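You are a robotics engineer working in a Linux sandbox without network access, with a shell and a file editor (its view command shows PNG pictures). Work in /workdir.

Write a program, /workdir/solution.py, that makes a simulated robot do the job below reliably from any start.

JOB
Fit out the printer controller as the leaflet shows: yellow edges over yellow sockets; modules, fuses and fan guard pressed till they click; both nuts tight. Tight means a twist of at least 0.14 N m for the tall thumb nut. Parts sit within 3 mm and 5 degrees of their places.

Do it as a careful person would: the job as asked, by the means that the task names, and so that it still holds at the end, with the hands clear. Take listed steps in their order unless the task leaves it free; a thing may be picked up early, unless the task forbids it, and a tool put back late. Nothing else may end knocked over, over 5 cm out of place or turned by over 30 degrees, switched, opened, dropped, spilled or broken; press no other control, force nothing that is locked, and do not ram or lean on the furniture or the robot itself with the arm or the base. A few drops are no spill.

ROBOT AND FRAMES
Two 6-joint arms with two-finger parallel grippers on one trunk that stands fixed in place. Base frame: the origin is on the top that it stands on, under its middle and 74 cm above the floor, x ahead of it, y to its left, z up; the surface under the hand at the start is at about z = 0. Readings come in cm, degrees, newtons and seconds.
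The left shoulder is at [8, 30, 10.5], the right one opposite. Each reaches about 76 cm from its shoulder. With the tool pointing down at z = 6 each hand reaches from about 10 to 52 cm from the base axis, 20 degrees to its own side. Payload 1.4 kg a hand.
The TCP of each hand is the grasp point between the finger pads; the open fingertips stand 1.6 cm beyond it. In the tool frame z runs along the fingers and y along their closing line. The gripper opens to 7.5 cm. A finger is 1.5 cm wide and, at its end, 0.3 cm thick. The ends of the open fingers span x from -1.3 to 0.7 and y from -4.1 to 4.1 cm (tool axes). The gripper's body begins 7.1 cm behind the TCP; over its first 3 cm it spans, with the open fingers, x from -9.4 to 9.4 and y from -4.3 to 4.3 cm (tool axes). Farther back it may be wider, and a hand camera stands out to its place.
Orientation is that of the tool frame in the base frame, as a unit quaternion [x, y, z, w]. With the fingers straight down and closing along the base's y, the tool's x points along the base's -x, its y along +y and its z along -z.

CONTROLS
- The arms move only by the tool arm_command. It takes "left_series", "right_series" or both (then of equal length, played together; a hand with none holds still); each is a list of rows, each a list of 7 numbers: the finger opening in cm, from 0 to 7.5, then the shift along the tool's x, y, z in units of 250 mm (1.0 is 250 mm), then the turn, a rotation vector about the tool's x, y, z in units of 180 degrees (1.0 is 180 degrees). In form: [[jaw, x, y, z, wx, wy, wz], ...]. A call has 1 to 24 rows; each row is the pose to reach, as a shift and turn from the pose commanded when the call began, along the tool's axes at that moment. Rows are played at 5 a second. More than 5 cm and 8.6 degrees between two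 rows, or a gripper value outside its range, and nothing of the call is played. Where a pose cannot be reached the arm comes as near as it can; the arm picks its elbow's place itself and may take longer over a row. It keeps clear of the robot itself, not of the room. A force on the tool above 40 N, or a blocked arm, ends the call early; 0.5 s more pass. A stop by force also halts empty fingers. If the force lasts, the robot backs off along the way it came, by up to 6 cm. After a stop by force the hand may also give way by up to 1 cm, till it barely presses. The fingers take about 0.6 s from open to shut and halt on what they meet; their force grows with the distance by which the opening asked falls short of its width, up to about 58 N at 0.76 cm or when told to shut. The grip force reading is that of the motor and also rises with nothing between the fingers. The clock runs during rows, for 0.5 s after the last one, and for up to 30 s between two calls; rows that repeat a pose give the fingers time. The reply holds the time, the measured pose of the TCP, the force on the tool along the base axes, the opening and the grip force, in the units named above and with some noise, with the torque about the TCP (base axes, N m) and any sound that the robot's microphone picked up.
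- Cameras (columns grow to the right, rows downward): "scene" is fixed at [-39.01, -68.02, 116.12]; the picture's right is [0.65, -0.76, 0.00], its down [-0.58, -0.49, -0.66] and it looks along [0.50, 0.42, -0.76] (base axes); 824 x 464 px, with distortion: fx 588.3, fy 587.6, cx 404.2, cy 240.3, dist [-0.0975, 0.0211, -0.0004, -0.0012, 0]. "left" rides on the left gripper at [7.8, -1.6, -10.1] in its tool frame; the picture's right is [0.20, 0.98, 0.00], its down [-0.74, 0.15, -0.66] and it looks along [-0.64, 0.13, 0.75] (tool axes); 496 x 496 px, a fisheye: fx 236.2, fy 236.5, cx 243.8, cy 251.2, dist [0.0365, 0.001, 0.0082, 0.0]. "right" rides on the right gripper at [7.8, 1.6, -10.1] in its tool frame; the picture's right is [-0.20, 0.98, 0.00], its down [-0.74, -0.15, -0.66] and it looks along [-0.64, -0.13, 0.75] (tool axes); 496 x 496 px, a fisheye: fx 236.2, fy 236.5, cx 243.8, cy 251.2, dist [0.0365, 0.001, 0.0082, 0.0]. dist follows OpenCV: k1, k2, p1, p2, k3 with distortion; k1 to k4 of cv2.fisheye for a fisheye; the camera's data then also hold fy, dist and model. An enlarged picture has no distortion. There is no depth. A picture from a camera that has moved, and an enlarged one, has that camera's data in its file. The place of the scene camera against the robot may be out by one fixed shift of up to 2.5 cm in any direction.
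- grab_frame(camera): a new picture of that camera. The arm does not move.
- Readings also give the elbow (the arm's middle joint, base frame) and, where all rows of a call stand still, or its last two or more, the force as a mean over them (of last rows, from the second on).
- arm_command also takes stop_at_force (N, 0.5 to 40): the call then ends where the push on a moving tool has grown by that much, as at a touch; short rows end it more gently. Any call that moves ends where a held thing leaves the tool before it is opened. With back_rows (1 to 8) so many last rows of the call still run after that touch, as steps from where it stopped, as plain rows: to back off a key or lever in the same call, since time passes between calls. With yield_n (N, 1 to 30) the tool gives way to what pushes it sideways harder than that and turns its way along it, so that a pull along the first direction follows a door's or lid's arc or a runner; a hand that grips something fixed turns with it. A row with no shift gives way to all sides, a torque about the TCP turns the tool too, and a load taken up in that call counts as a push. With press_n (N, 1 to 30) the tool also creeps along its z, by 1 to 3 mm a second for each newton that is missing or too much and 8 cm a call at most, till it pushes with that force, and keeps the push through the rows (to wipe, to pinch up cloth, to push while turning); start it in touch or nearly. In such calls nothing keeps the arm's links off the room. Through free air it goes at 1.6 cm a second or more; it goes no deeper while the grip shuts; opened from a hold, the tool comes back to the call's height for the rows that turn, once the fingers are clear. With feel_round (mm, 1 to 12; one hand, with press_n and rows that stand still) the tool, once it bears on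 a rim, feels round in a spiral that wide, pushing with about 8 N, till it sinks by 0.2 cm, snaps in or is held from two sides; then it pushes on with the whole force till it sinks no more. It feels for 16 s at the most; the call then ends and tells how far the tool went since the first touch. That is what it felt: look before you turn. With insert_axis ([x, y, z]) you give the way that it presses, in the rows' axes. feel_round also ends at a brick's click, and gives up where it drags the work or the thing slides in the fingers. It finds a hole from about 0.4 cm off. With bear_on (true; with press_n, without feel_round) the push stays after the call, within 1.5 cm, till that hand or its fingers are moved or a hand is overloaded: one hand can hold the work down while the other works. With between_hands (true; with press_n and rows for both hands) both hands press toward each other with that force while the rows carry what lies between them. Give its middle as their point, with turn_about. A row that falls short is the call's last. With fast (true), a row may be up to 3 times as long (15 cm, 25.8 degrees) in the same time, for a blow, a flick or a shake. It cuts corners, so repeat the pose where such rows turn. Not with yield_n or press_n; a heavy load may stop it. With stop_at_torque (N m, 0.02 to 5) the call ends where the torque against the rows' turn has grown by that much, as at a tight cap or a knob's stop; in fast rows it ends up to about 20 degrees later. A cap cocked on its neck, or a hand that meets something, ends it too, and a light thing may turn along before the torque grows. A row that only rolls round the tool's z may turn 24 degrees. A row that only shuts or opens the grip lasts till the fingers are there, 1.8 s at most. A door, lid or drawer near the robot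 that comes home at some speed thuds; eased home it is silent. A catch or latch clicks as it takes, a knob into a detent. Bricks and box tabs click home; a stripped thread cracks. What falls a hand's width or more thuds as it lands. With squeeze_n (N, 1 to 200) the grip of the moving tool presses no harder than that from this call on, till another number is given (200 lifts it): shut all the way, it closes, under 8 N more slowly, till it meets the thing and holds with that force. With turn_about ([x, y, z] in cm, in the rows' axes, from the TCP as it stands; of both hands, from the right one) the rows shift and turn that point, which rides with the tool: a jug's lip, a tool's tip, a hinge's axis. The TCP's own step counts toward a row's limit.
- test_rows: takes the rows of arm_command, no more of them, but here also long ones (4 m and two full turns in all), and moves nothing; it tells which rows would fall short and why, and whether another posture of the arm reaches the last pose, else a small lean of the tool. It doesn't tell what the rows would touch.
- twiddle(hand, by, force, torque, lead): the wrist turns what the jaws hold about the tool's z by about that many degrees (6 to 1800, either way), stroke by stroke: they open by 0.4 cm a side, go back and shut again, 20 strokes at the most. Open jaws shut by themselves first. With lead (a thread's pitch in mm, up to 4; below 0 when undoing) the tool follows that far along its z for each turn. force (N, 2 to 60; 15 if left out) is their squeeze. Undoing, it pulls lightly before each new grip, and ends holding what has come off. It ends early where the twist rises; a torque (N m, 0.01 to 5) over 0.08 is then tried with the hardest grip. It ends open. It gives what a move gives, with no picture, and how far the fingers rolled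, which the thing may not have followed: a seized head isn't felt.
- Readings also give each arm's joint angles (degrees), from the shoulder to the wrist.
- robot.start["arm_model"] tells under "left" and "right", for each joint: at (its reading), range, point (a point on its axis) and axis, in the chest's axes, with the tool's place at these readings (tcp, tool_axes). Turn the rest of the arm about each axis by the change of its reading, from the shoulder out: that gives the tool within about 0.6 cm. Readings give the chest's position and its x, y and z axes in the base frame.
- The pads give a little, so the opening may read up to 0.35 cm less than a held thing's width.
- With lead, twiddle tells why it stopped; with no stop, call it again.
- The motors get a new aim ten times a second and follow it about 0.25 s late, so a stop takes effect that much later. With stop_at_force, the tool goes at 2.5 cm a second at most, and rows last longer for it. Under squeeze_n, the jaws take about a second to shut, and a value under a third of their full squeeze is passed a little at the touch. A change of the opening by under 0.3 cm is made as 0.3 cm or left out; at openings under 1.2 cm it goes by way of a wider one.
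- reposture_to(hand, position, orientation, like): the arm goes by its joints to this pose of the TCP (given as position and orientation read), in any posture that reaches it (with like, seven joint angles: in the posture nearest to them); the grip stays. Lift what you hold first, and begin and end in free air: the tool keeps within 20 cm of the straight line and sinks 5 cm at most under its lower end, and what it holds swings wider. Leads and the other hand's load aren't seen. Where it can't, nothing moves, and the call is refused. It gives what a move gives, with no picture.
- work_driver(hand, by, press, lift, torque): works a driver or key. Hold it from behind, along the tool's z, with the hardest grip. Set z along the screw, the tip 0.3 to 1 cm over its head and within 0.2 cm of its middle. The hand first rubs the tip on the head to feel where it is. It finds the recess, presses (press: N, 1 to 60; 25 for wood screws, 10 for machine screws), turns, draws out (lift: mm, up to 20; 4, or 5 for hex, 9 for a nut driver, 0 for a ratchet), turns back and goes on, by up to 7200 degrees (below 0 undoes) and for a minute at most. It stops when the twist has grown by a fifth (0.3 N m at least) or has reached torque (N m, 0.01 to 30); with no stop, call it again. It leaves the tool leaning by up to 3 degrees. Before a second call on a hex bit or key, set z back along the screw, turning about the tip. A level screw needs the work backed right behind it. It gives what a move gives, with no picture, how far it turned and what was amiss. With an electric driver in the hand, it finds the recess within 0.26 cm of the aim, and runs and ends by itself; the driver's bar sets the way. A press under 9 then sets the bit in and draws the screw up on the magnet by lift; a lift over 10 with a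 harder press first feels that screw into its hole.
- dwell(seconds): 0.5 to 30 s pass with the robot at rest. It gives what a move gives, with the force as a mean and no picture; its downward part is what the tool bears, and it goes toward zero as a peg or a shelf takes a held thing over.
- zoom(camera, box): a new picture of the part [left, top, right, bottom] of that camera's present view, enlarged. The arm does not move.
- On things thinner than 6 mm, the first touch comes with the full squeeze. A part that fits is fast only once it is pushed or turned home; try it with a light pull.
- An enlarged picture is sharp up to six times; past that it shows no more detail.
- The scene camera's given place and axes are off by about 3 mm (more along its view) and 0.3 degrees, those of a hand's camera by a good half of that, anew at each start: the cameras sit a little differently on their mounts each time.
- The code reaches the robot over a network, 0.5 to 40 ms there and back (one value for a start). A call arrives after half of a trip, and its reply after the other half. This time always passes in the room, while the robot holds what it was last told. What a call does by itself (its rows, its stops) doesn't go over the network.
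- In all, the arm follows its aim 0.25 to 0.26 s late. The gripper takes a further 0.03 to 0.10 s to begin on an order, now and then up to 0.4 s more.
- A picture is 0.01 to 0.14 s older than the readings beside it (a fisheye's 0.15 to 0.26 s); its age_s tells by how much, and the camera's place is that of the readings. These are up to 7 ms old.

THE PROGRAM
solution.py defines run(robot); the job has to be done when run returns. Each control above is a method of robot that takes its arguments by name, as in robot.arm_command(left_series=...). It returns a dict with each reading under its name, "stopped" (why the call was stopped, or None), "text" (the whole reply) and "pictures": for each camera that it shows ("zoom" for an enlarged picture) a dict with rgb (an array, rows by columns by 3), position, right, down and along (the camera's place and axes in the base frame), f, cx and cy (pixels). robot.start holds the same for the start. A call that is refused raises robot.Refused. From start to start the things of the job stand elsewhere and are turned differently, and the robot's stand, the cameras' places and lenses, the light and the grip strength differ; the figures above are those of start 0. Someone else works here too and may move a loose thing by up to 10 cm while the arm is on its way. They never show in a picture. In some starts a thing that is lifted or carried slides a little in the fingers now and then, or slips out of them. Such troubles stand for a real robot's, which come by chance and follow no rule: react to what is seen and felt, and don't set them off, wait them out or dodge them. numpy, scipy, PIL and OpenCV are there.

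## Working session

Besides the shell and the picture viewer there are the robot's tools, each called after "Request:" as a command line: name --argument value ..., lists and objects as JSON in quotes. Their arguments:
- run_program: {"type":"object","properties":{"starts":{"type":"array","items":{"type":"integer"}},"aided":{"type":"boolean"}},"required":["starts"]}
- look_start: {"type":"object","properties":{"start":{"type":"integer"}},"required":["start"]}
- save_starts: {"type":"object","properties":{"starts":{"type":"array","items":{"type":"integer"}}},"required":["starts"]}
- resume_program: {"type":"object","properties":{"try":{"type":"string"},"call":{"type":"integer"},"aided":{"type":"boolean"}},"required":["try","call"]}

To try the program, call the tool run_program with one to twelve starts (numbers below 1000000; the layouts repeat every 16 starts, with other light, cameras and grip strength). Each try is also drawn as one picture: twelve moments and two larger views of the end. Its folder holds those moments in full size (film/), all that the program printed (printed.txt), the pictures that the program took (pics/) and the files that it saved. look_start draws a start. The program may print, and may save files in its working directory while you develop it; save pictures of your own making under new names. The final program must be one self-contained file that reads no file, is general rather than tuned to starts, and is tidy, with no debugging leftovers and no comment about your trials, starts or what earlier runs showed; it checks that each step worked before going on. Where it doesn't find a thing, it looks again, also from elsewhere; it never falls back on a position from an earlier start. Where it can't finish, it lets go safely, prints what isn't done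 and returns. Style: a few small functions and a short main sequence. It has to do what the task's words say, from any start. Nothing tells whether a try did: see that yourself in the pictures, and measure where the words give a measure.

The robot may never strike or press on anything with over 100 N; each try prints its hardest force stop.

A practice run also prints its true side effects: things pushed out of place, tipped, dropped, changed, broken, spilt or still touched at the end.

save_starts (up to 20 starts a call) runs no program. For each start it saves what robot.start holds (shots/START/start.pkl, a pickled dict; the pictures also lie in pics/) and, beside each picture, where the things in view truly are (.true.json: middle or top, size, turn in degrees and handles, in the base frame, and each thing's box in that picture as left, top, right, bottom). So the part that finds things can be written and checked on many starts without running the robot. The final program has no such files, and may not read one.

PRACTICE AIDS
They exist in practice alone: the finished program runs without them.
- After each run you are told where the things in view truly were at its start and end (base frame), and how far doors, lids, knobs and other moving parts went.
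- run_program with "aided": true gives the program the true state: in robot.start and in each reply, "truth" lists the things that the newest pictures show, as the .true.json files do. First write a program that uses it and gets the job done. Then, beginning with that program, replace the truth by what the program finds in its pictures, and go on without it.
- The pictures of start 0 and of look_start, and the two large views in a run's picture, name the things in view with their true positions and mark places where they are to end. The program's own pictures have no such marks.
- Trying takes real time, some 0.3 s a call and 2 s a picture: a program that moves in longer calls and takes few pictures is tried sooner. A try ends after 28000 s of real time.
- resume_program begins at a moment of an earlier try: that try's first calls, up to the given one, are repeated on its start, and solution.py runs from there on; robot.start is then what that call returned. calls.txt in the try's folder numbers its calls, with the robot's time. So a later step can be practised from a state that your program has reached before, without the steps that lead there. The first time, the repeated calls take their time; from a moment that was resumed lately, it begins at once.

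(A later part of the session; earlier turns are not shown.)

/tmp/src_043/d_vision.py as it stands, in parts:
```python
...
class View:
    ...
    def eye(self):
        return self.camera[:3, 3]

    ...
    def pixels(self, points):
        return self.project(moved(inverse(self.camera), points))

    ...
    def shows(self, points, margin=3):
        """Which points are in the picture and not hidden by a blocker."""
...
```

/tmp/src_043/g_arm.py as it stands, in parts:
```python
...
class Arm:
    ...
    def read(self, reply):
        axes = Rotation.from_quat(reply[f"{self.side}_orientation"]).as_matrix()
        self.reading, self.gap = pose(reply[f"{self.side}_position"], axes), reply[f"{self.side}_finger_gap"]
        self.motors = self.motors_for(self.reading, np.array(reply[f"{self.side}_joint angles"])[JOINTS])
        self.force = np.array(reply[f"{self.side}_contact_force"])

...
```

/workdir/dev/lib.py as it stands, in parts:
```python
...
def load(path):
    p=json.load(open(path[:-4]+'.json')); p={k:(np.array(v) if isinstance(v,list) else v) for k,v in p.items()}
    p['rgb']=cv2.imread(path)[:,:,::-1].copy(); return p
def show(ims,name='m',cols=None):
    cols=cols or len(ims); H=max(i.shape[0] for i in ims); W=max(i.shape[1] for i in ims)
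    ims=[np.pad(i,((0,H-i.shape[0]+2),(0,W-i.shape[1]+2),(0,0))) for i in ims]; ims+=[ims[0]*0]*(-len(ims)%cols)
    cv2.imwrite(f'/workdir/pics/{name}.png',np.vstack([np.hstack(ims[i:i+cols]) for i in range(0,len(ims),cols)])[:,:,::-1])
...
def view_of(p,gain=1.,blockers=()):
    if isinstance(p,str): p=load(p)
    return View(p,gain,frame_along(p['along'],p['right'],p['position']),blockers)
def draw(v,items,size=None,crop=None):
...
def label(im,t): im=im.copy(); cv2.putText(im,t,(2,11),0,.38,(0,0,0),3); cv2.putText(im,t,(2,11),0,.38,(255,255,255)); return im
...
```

```bash
cd /workdir/dev; export OMP_NUM_THREADS=1 OPENBLAS_NUM_THREADS=1; cat > filled.py <<'EOF'
from lib import *
import re
B={0:(29,0),1:(34,-20),2:(34,0),3:(34,0),4:(34,0),9:(34,0),5:(34,-10),13:(34,-10),6:(34,20),7:(34,10),8:(34,10),10:(34,10),11:(34,10),12:(34,-5),14:(34,-20),15:(29,-10)}
def top(v,c,z=2.4,n=26):
    xs=c[0]+np.arange(5.5,-5.5,-1/n); ys=c[1]+np.arange(9,-9,-1/n)
    P=np.stack([*np.meshgrid(xs,ys,indexing='ij'),np.full((len(xs),len(ys)),z)],-1)
    ok=v.shows(P.reshape(-1,3)).reshape(P.shape[:2]); u=v.pixels(P.reshape(-1,3)).reshape(*P.shape[:2],2).astype(np.float32)
    im=cv2.remap(np.asarray(v.rgb,np.float32),u[...,0],u[...,1],cv2.INTER_LINEAR)*ok[...,None]
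    return im,ok.mean()
ims=[]
for d in sorted(glob.glob('/workdir/runs/%s_start*'%sys.argv[1])):
    s=int(d.split('start')[1]); c=B[s%16]
    fs=sorted(glob.glob(d+'/pics/*.png'),key=lambda f:-int(os.path.basename(f).split('_')[0]))
    cand=[]; first=None
    for k,f in enumerate(fs):
        v=view_of(f)
        im,sh=top(v,c,n=4)
        if sh<0.85 or v.eye[2]>60: continue
        g=((im[...,1]>1.35*im[...,0])&(im[...,1]>1.2*im[...,2])&(im[...,1]>.06)).mean()
        if g>0.12:
            if first is None: first=k
            if k>first+14: break
            cand.append((g*(1-0.02*(k-first)),f,v))
    g,f,v=max(cand,key=lambda e:e[0])
    ims.append(label((255*np.clip(top(v,c)[0],0,1)**.6).astype(np.uint8),'%d %s'%(s,os.path.basename(f)[:-4])))
show(ims,cols=3)
EOF
time python filled.py 043 2>&1 | tail -5
```

```text
real	0m29.812s
user	0m22.308s
sys	0m1.143s
```

View /workdir/pics/m.png

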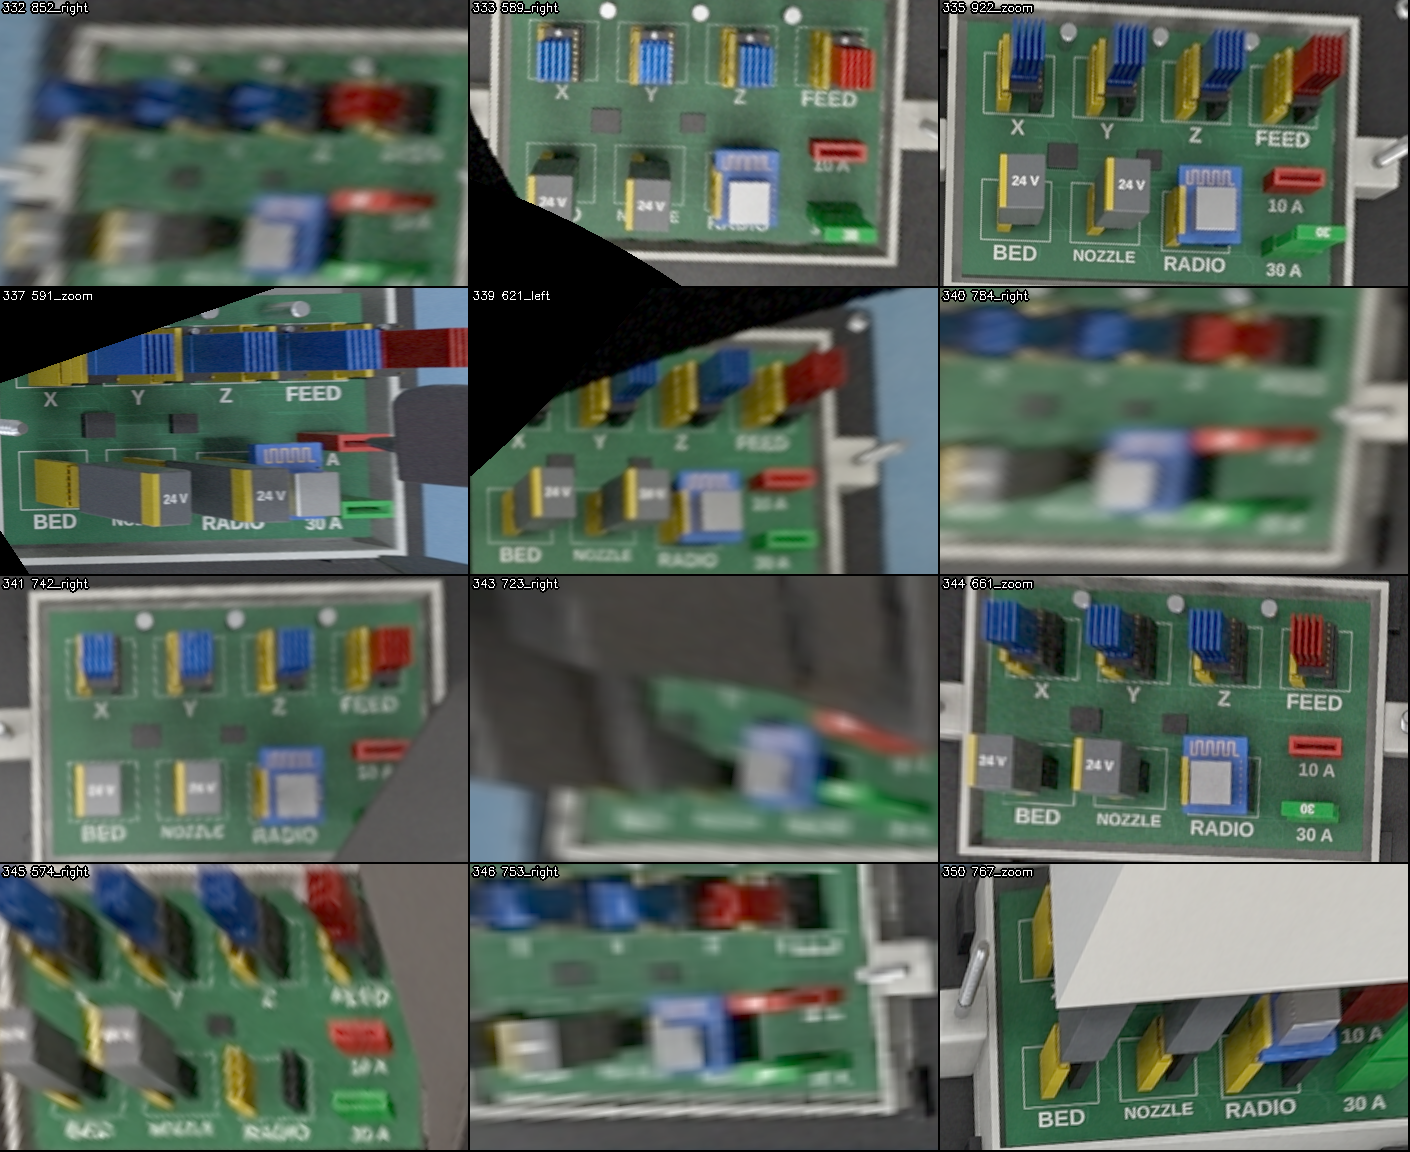

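```bash
cd /workdir/dev; export OMP_NUM_THREADS=1 OPENBLAS_NUM_THREADS=1; cat > lastfuse.py <<'EOF'
from lib import *
import json
B={0:(29,0),1:(34,-20),2:(34,0),3:(34,0),4:(34,0),9:(34,0),5:(34,-10),13:(34,-10),6:(34,20),7:(34,10),8:(34,10),10:(34,10),11:(34,10),12:(34,-5),14:(34,-20),15:(29,-10)}
ims=[]
for d in sorted(glob.glob('/workdir/runs/%s_start*'%sys.argv[1])):
    s=int(d.split('start')[1]); c=np.array([*B[s%16],0.])+(-1,-5.6,2.6)
    fs=sorted(glob.glob(d+'/pics/*_zoom.json'),key=lambda f:int(os.path.basename(f).split('_')[0]))
    hit=[]
    for f in fs:
        j=json.load(open(f)); r=c-j['position']; z=r@j['along']
        if z<=0 or z>50: continue
        u=np.array([j['f']*(r@j['right'])/z+j['cx'],j['f']*(r@j['down'])/z+j['cy']])
        half=248/j['f']*z
        if half<4.6 and np.linalg.norm(u-248)*z/j['f']<1.9: hit.append((int(os.path.basename(f).split('_')[0]),f))
    # the last of a dense run of pictures of that place
    ks=[k for k in range(3,len(hit)) if hit[k][0]-hit[k-3][0]<16]
    for k in (ks[-1]-1,ks[-1]):
        v=view_of(hit[k][1].replace('.json','.png'))
        ims.append(label(cv2.resize((255*np.clip(v.rgb,0,1)**.6).astype(np.uint8),(240,240),interpolation=cv2.INTER_AREA),'%d %d'%(s,hit[k][0])))
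show(ims,cols=6)
EOF
python lastfuse.py 043 2>&1 | tail -5
```

```text
Traceback (most recent call last):
  File "/workdir/dev/lastfuse.py", line 17, in <module>
    for k in (ks[-1]-1,ks[-1]):
              ~~^^^^
IndexError: list index out of range
```

View /workdir/pics/m.png

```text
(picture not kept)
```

```bash
cd /workdir/dev; export OMP_NUM_THREADS=1 OPENBLAS_NUM_THREADS=1; python - <<'EOF'
s=open('lastfuse.py').read()
s=s.replace("if half<4.6 and np.linalg.norm(u-248)*z/j['f']<1.9:","if half<5.2 and np.linalg.norm(u-248)*z/j['f']<2.6:")
s=s.replace("    for k in (ks[-1]-1,ks[-1]):","    print(s,[h[0] for h in hit][-14:])\n    for k in (ks[-1]-1,ks[-1]) if ks else ():")
open('lastfuse.py','w').write(s)
EOF
python lastfuse.py 043 2>&1 | tail -14
```

```text
332 [685, 689, 749, 750, 758, 763, 773, 823, 826, 831, 835, 838, 844, 848]
333 [560, 561, 564, 569, 573, 576, 581, 585, 622, 627, 630, 636, 640, 925]
335 [1323, 1337, 1340, 1343, 1353, 1364, 1369, 1374, 1379, 1384, 1387, 1390, 1393, 1396]
337 [681, 686, 691, 694, 698, 702, 737, 742, 745, 750, 754, 758, 764, 768]
339 [617, 655, 661, 664, 669, 708, 713, 718, 722, 727, 733, 736, 741, 745]
340 [648, 651, 655, 737, 742, 747, 751, 754, 757, 762, 767, 770, 775, 779]
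341 [687, 692, 695, 701, 706, 775, 780, 783, 788, 792]
343 [365, 370, 375, 515, 643, 648, 651, 655, 695, 701, 706, 709, 715, 719]
344 [513, 590, 595, 598, 603, 696, 702, 706, 709, 712, 715, 718, 722, 726]
345 [706, 711, 715, 720, 725, 730, 733, 737, 741, 1074, 1079, 1083, 1086, 1089]
346 [527, 739, 744, 748]
350 [383, 387, 645, 650, 664, 726, 731, 736, 739, 744, 748, 1027]
```

View /workdir/pics/m.png

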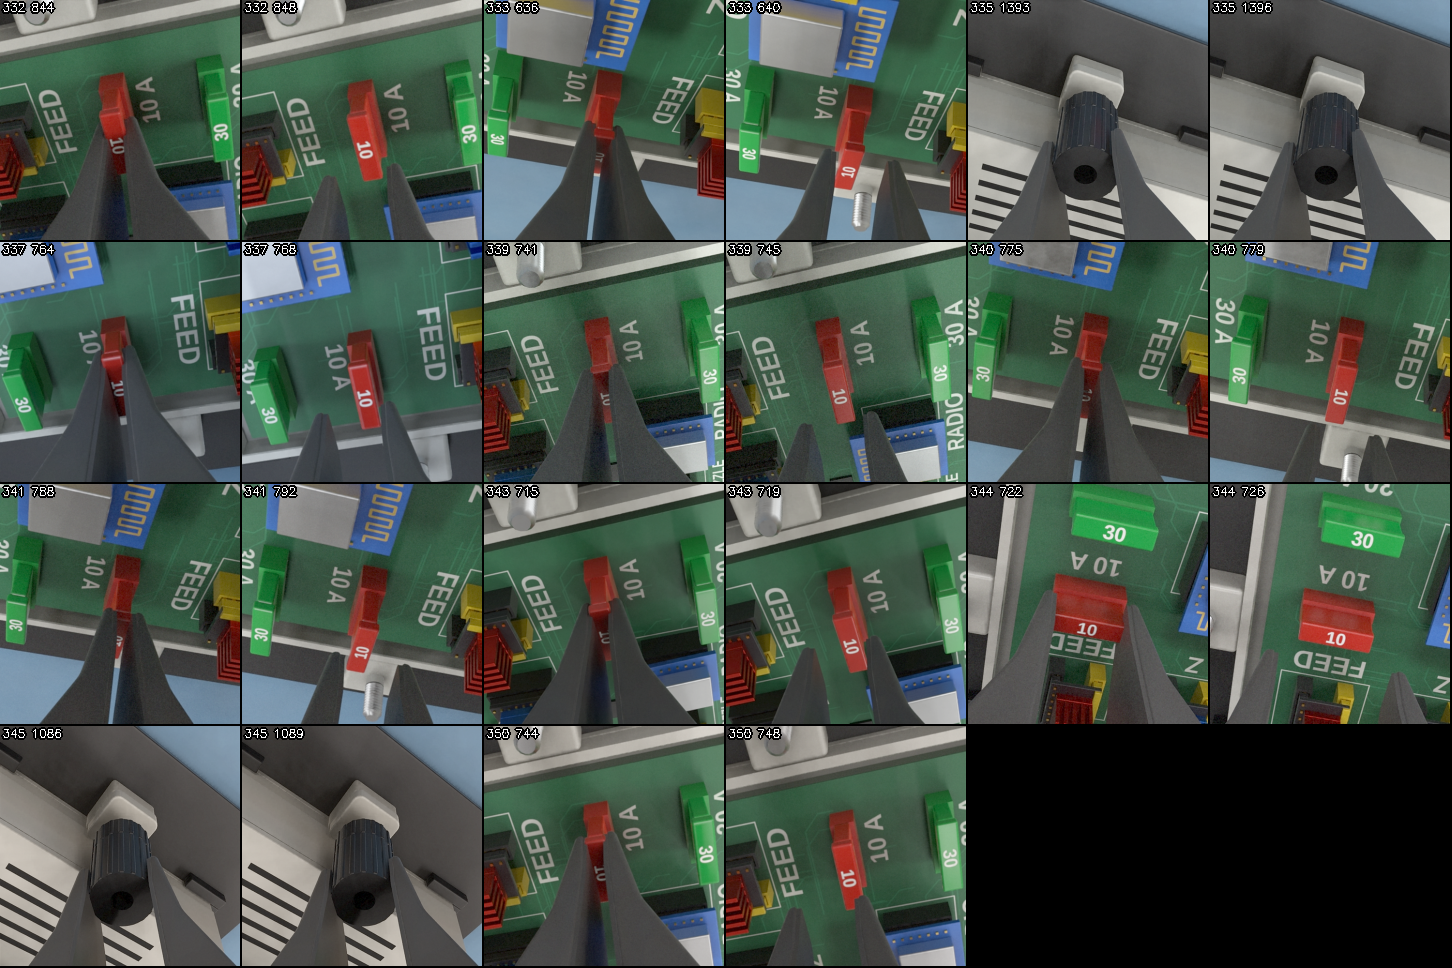

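```bash
cd /workdir/dev; export OMP_NUM_THREADS=1 OPENBLAS_NUM_THREADS=1; cat > q40.py <<'EOF'
from lib import *
import json
def pic(s,c):
    f=sorted(glob.glob('/workdir/runs/043_start%d/pics/*.png'%s),key=lambda f:abs(int(os.path.basename(f).split('_')[0])-c))[0]
    return label(cv2.resize((255*np.clip(view_of(f).rgb,0,1)**.6).astype(np.uint8),(240,240),interpolation=cv2.INTER_AREA),'%d %s'%(s,os.path.basename(f)[:-4]))
c=np.array([29,-10,0.])+(-1,-5.6,2.6); hit=[]
for f in sorted(glob.glob('/workdir/runs/043_start335/pics/*_zoom.json'),key=lambda f:int(os.path.basename(f).split('_')[0])):
    j=json.load(open(f)); r=c-j['position']; z=r@j['along']
    u=np.array([j['f']*(r@j['right'])/z+j['cx'],j['f']*(r@j['down'])/z+j['cy']])
    if 0<z<50 and 248/j['f']*z<5.2 and np.linalg.norm(u-248)*z/j['f']<2.6: hit.append(int(os.path.basename(f).split('_')[0]))
print(hit); last=max(h for h in hit if h<1100)
show([pic(345,741),pic(345,742),pic(335,last),pic(335,last+1)]+[pic(335,k) for k in (1060,1100,1140,1180,1220,1260,1290,1323,1340,1353,1369,1384,1420,1450)],cols=6)
EOF
python q40.py; cmp /workdir/solution.py /workdir/runs/043_start350/solution.py && echo same
```

```text
[642, 647, 988, 993, 998, 1003, 1006, 1010, 1014, 1323, 1337, 1340, 1343, 1353, 1364, 1369, 1374, 1379, 1384, 1387, 1390, 1393, 1396]
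same
```

View /workdir/pics/m.png

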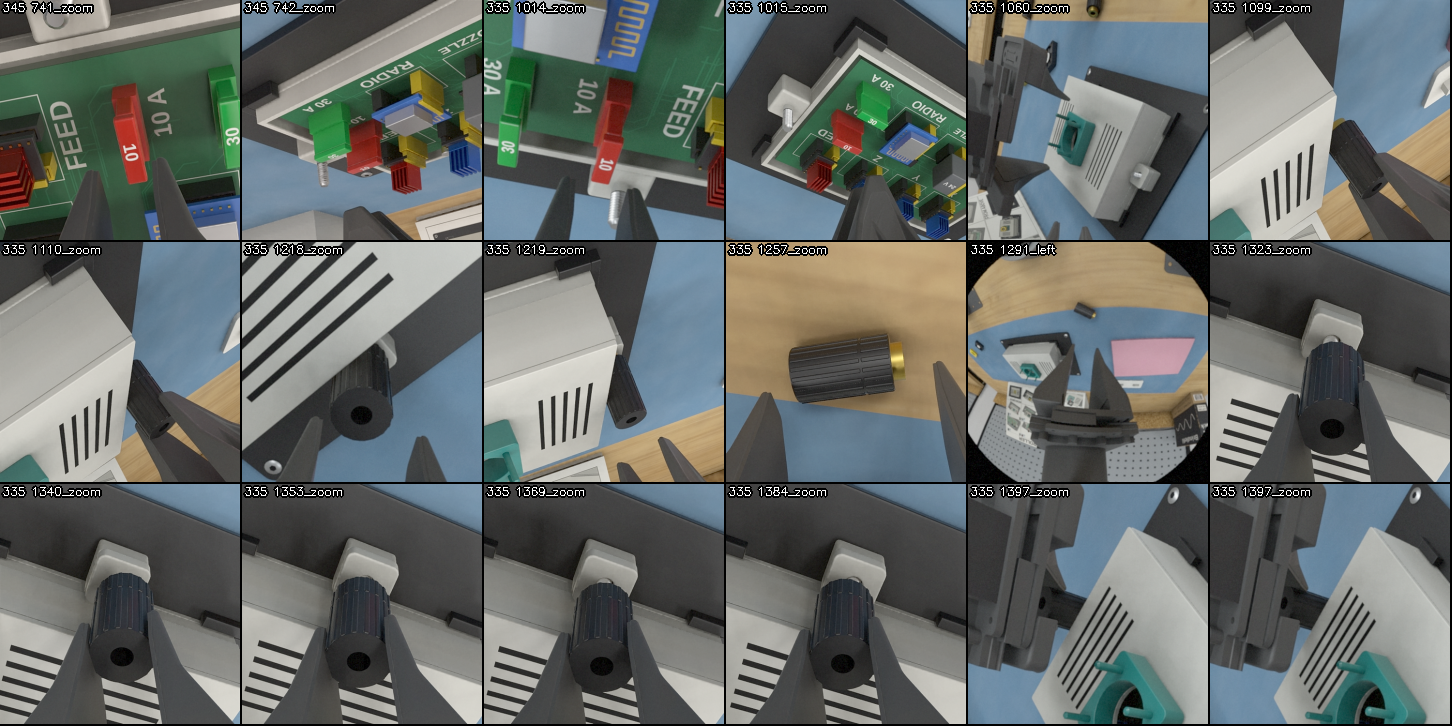

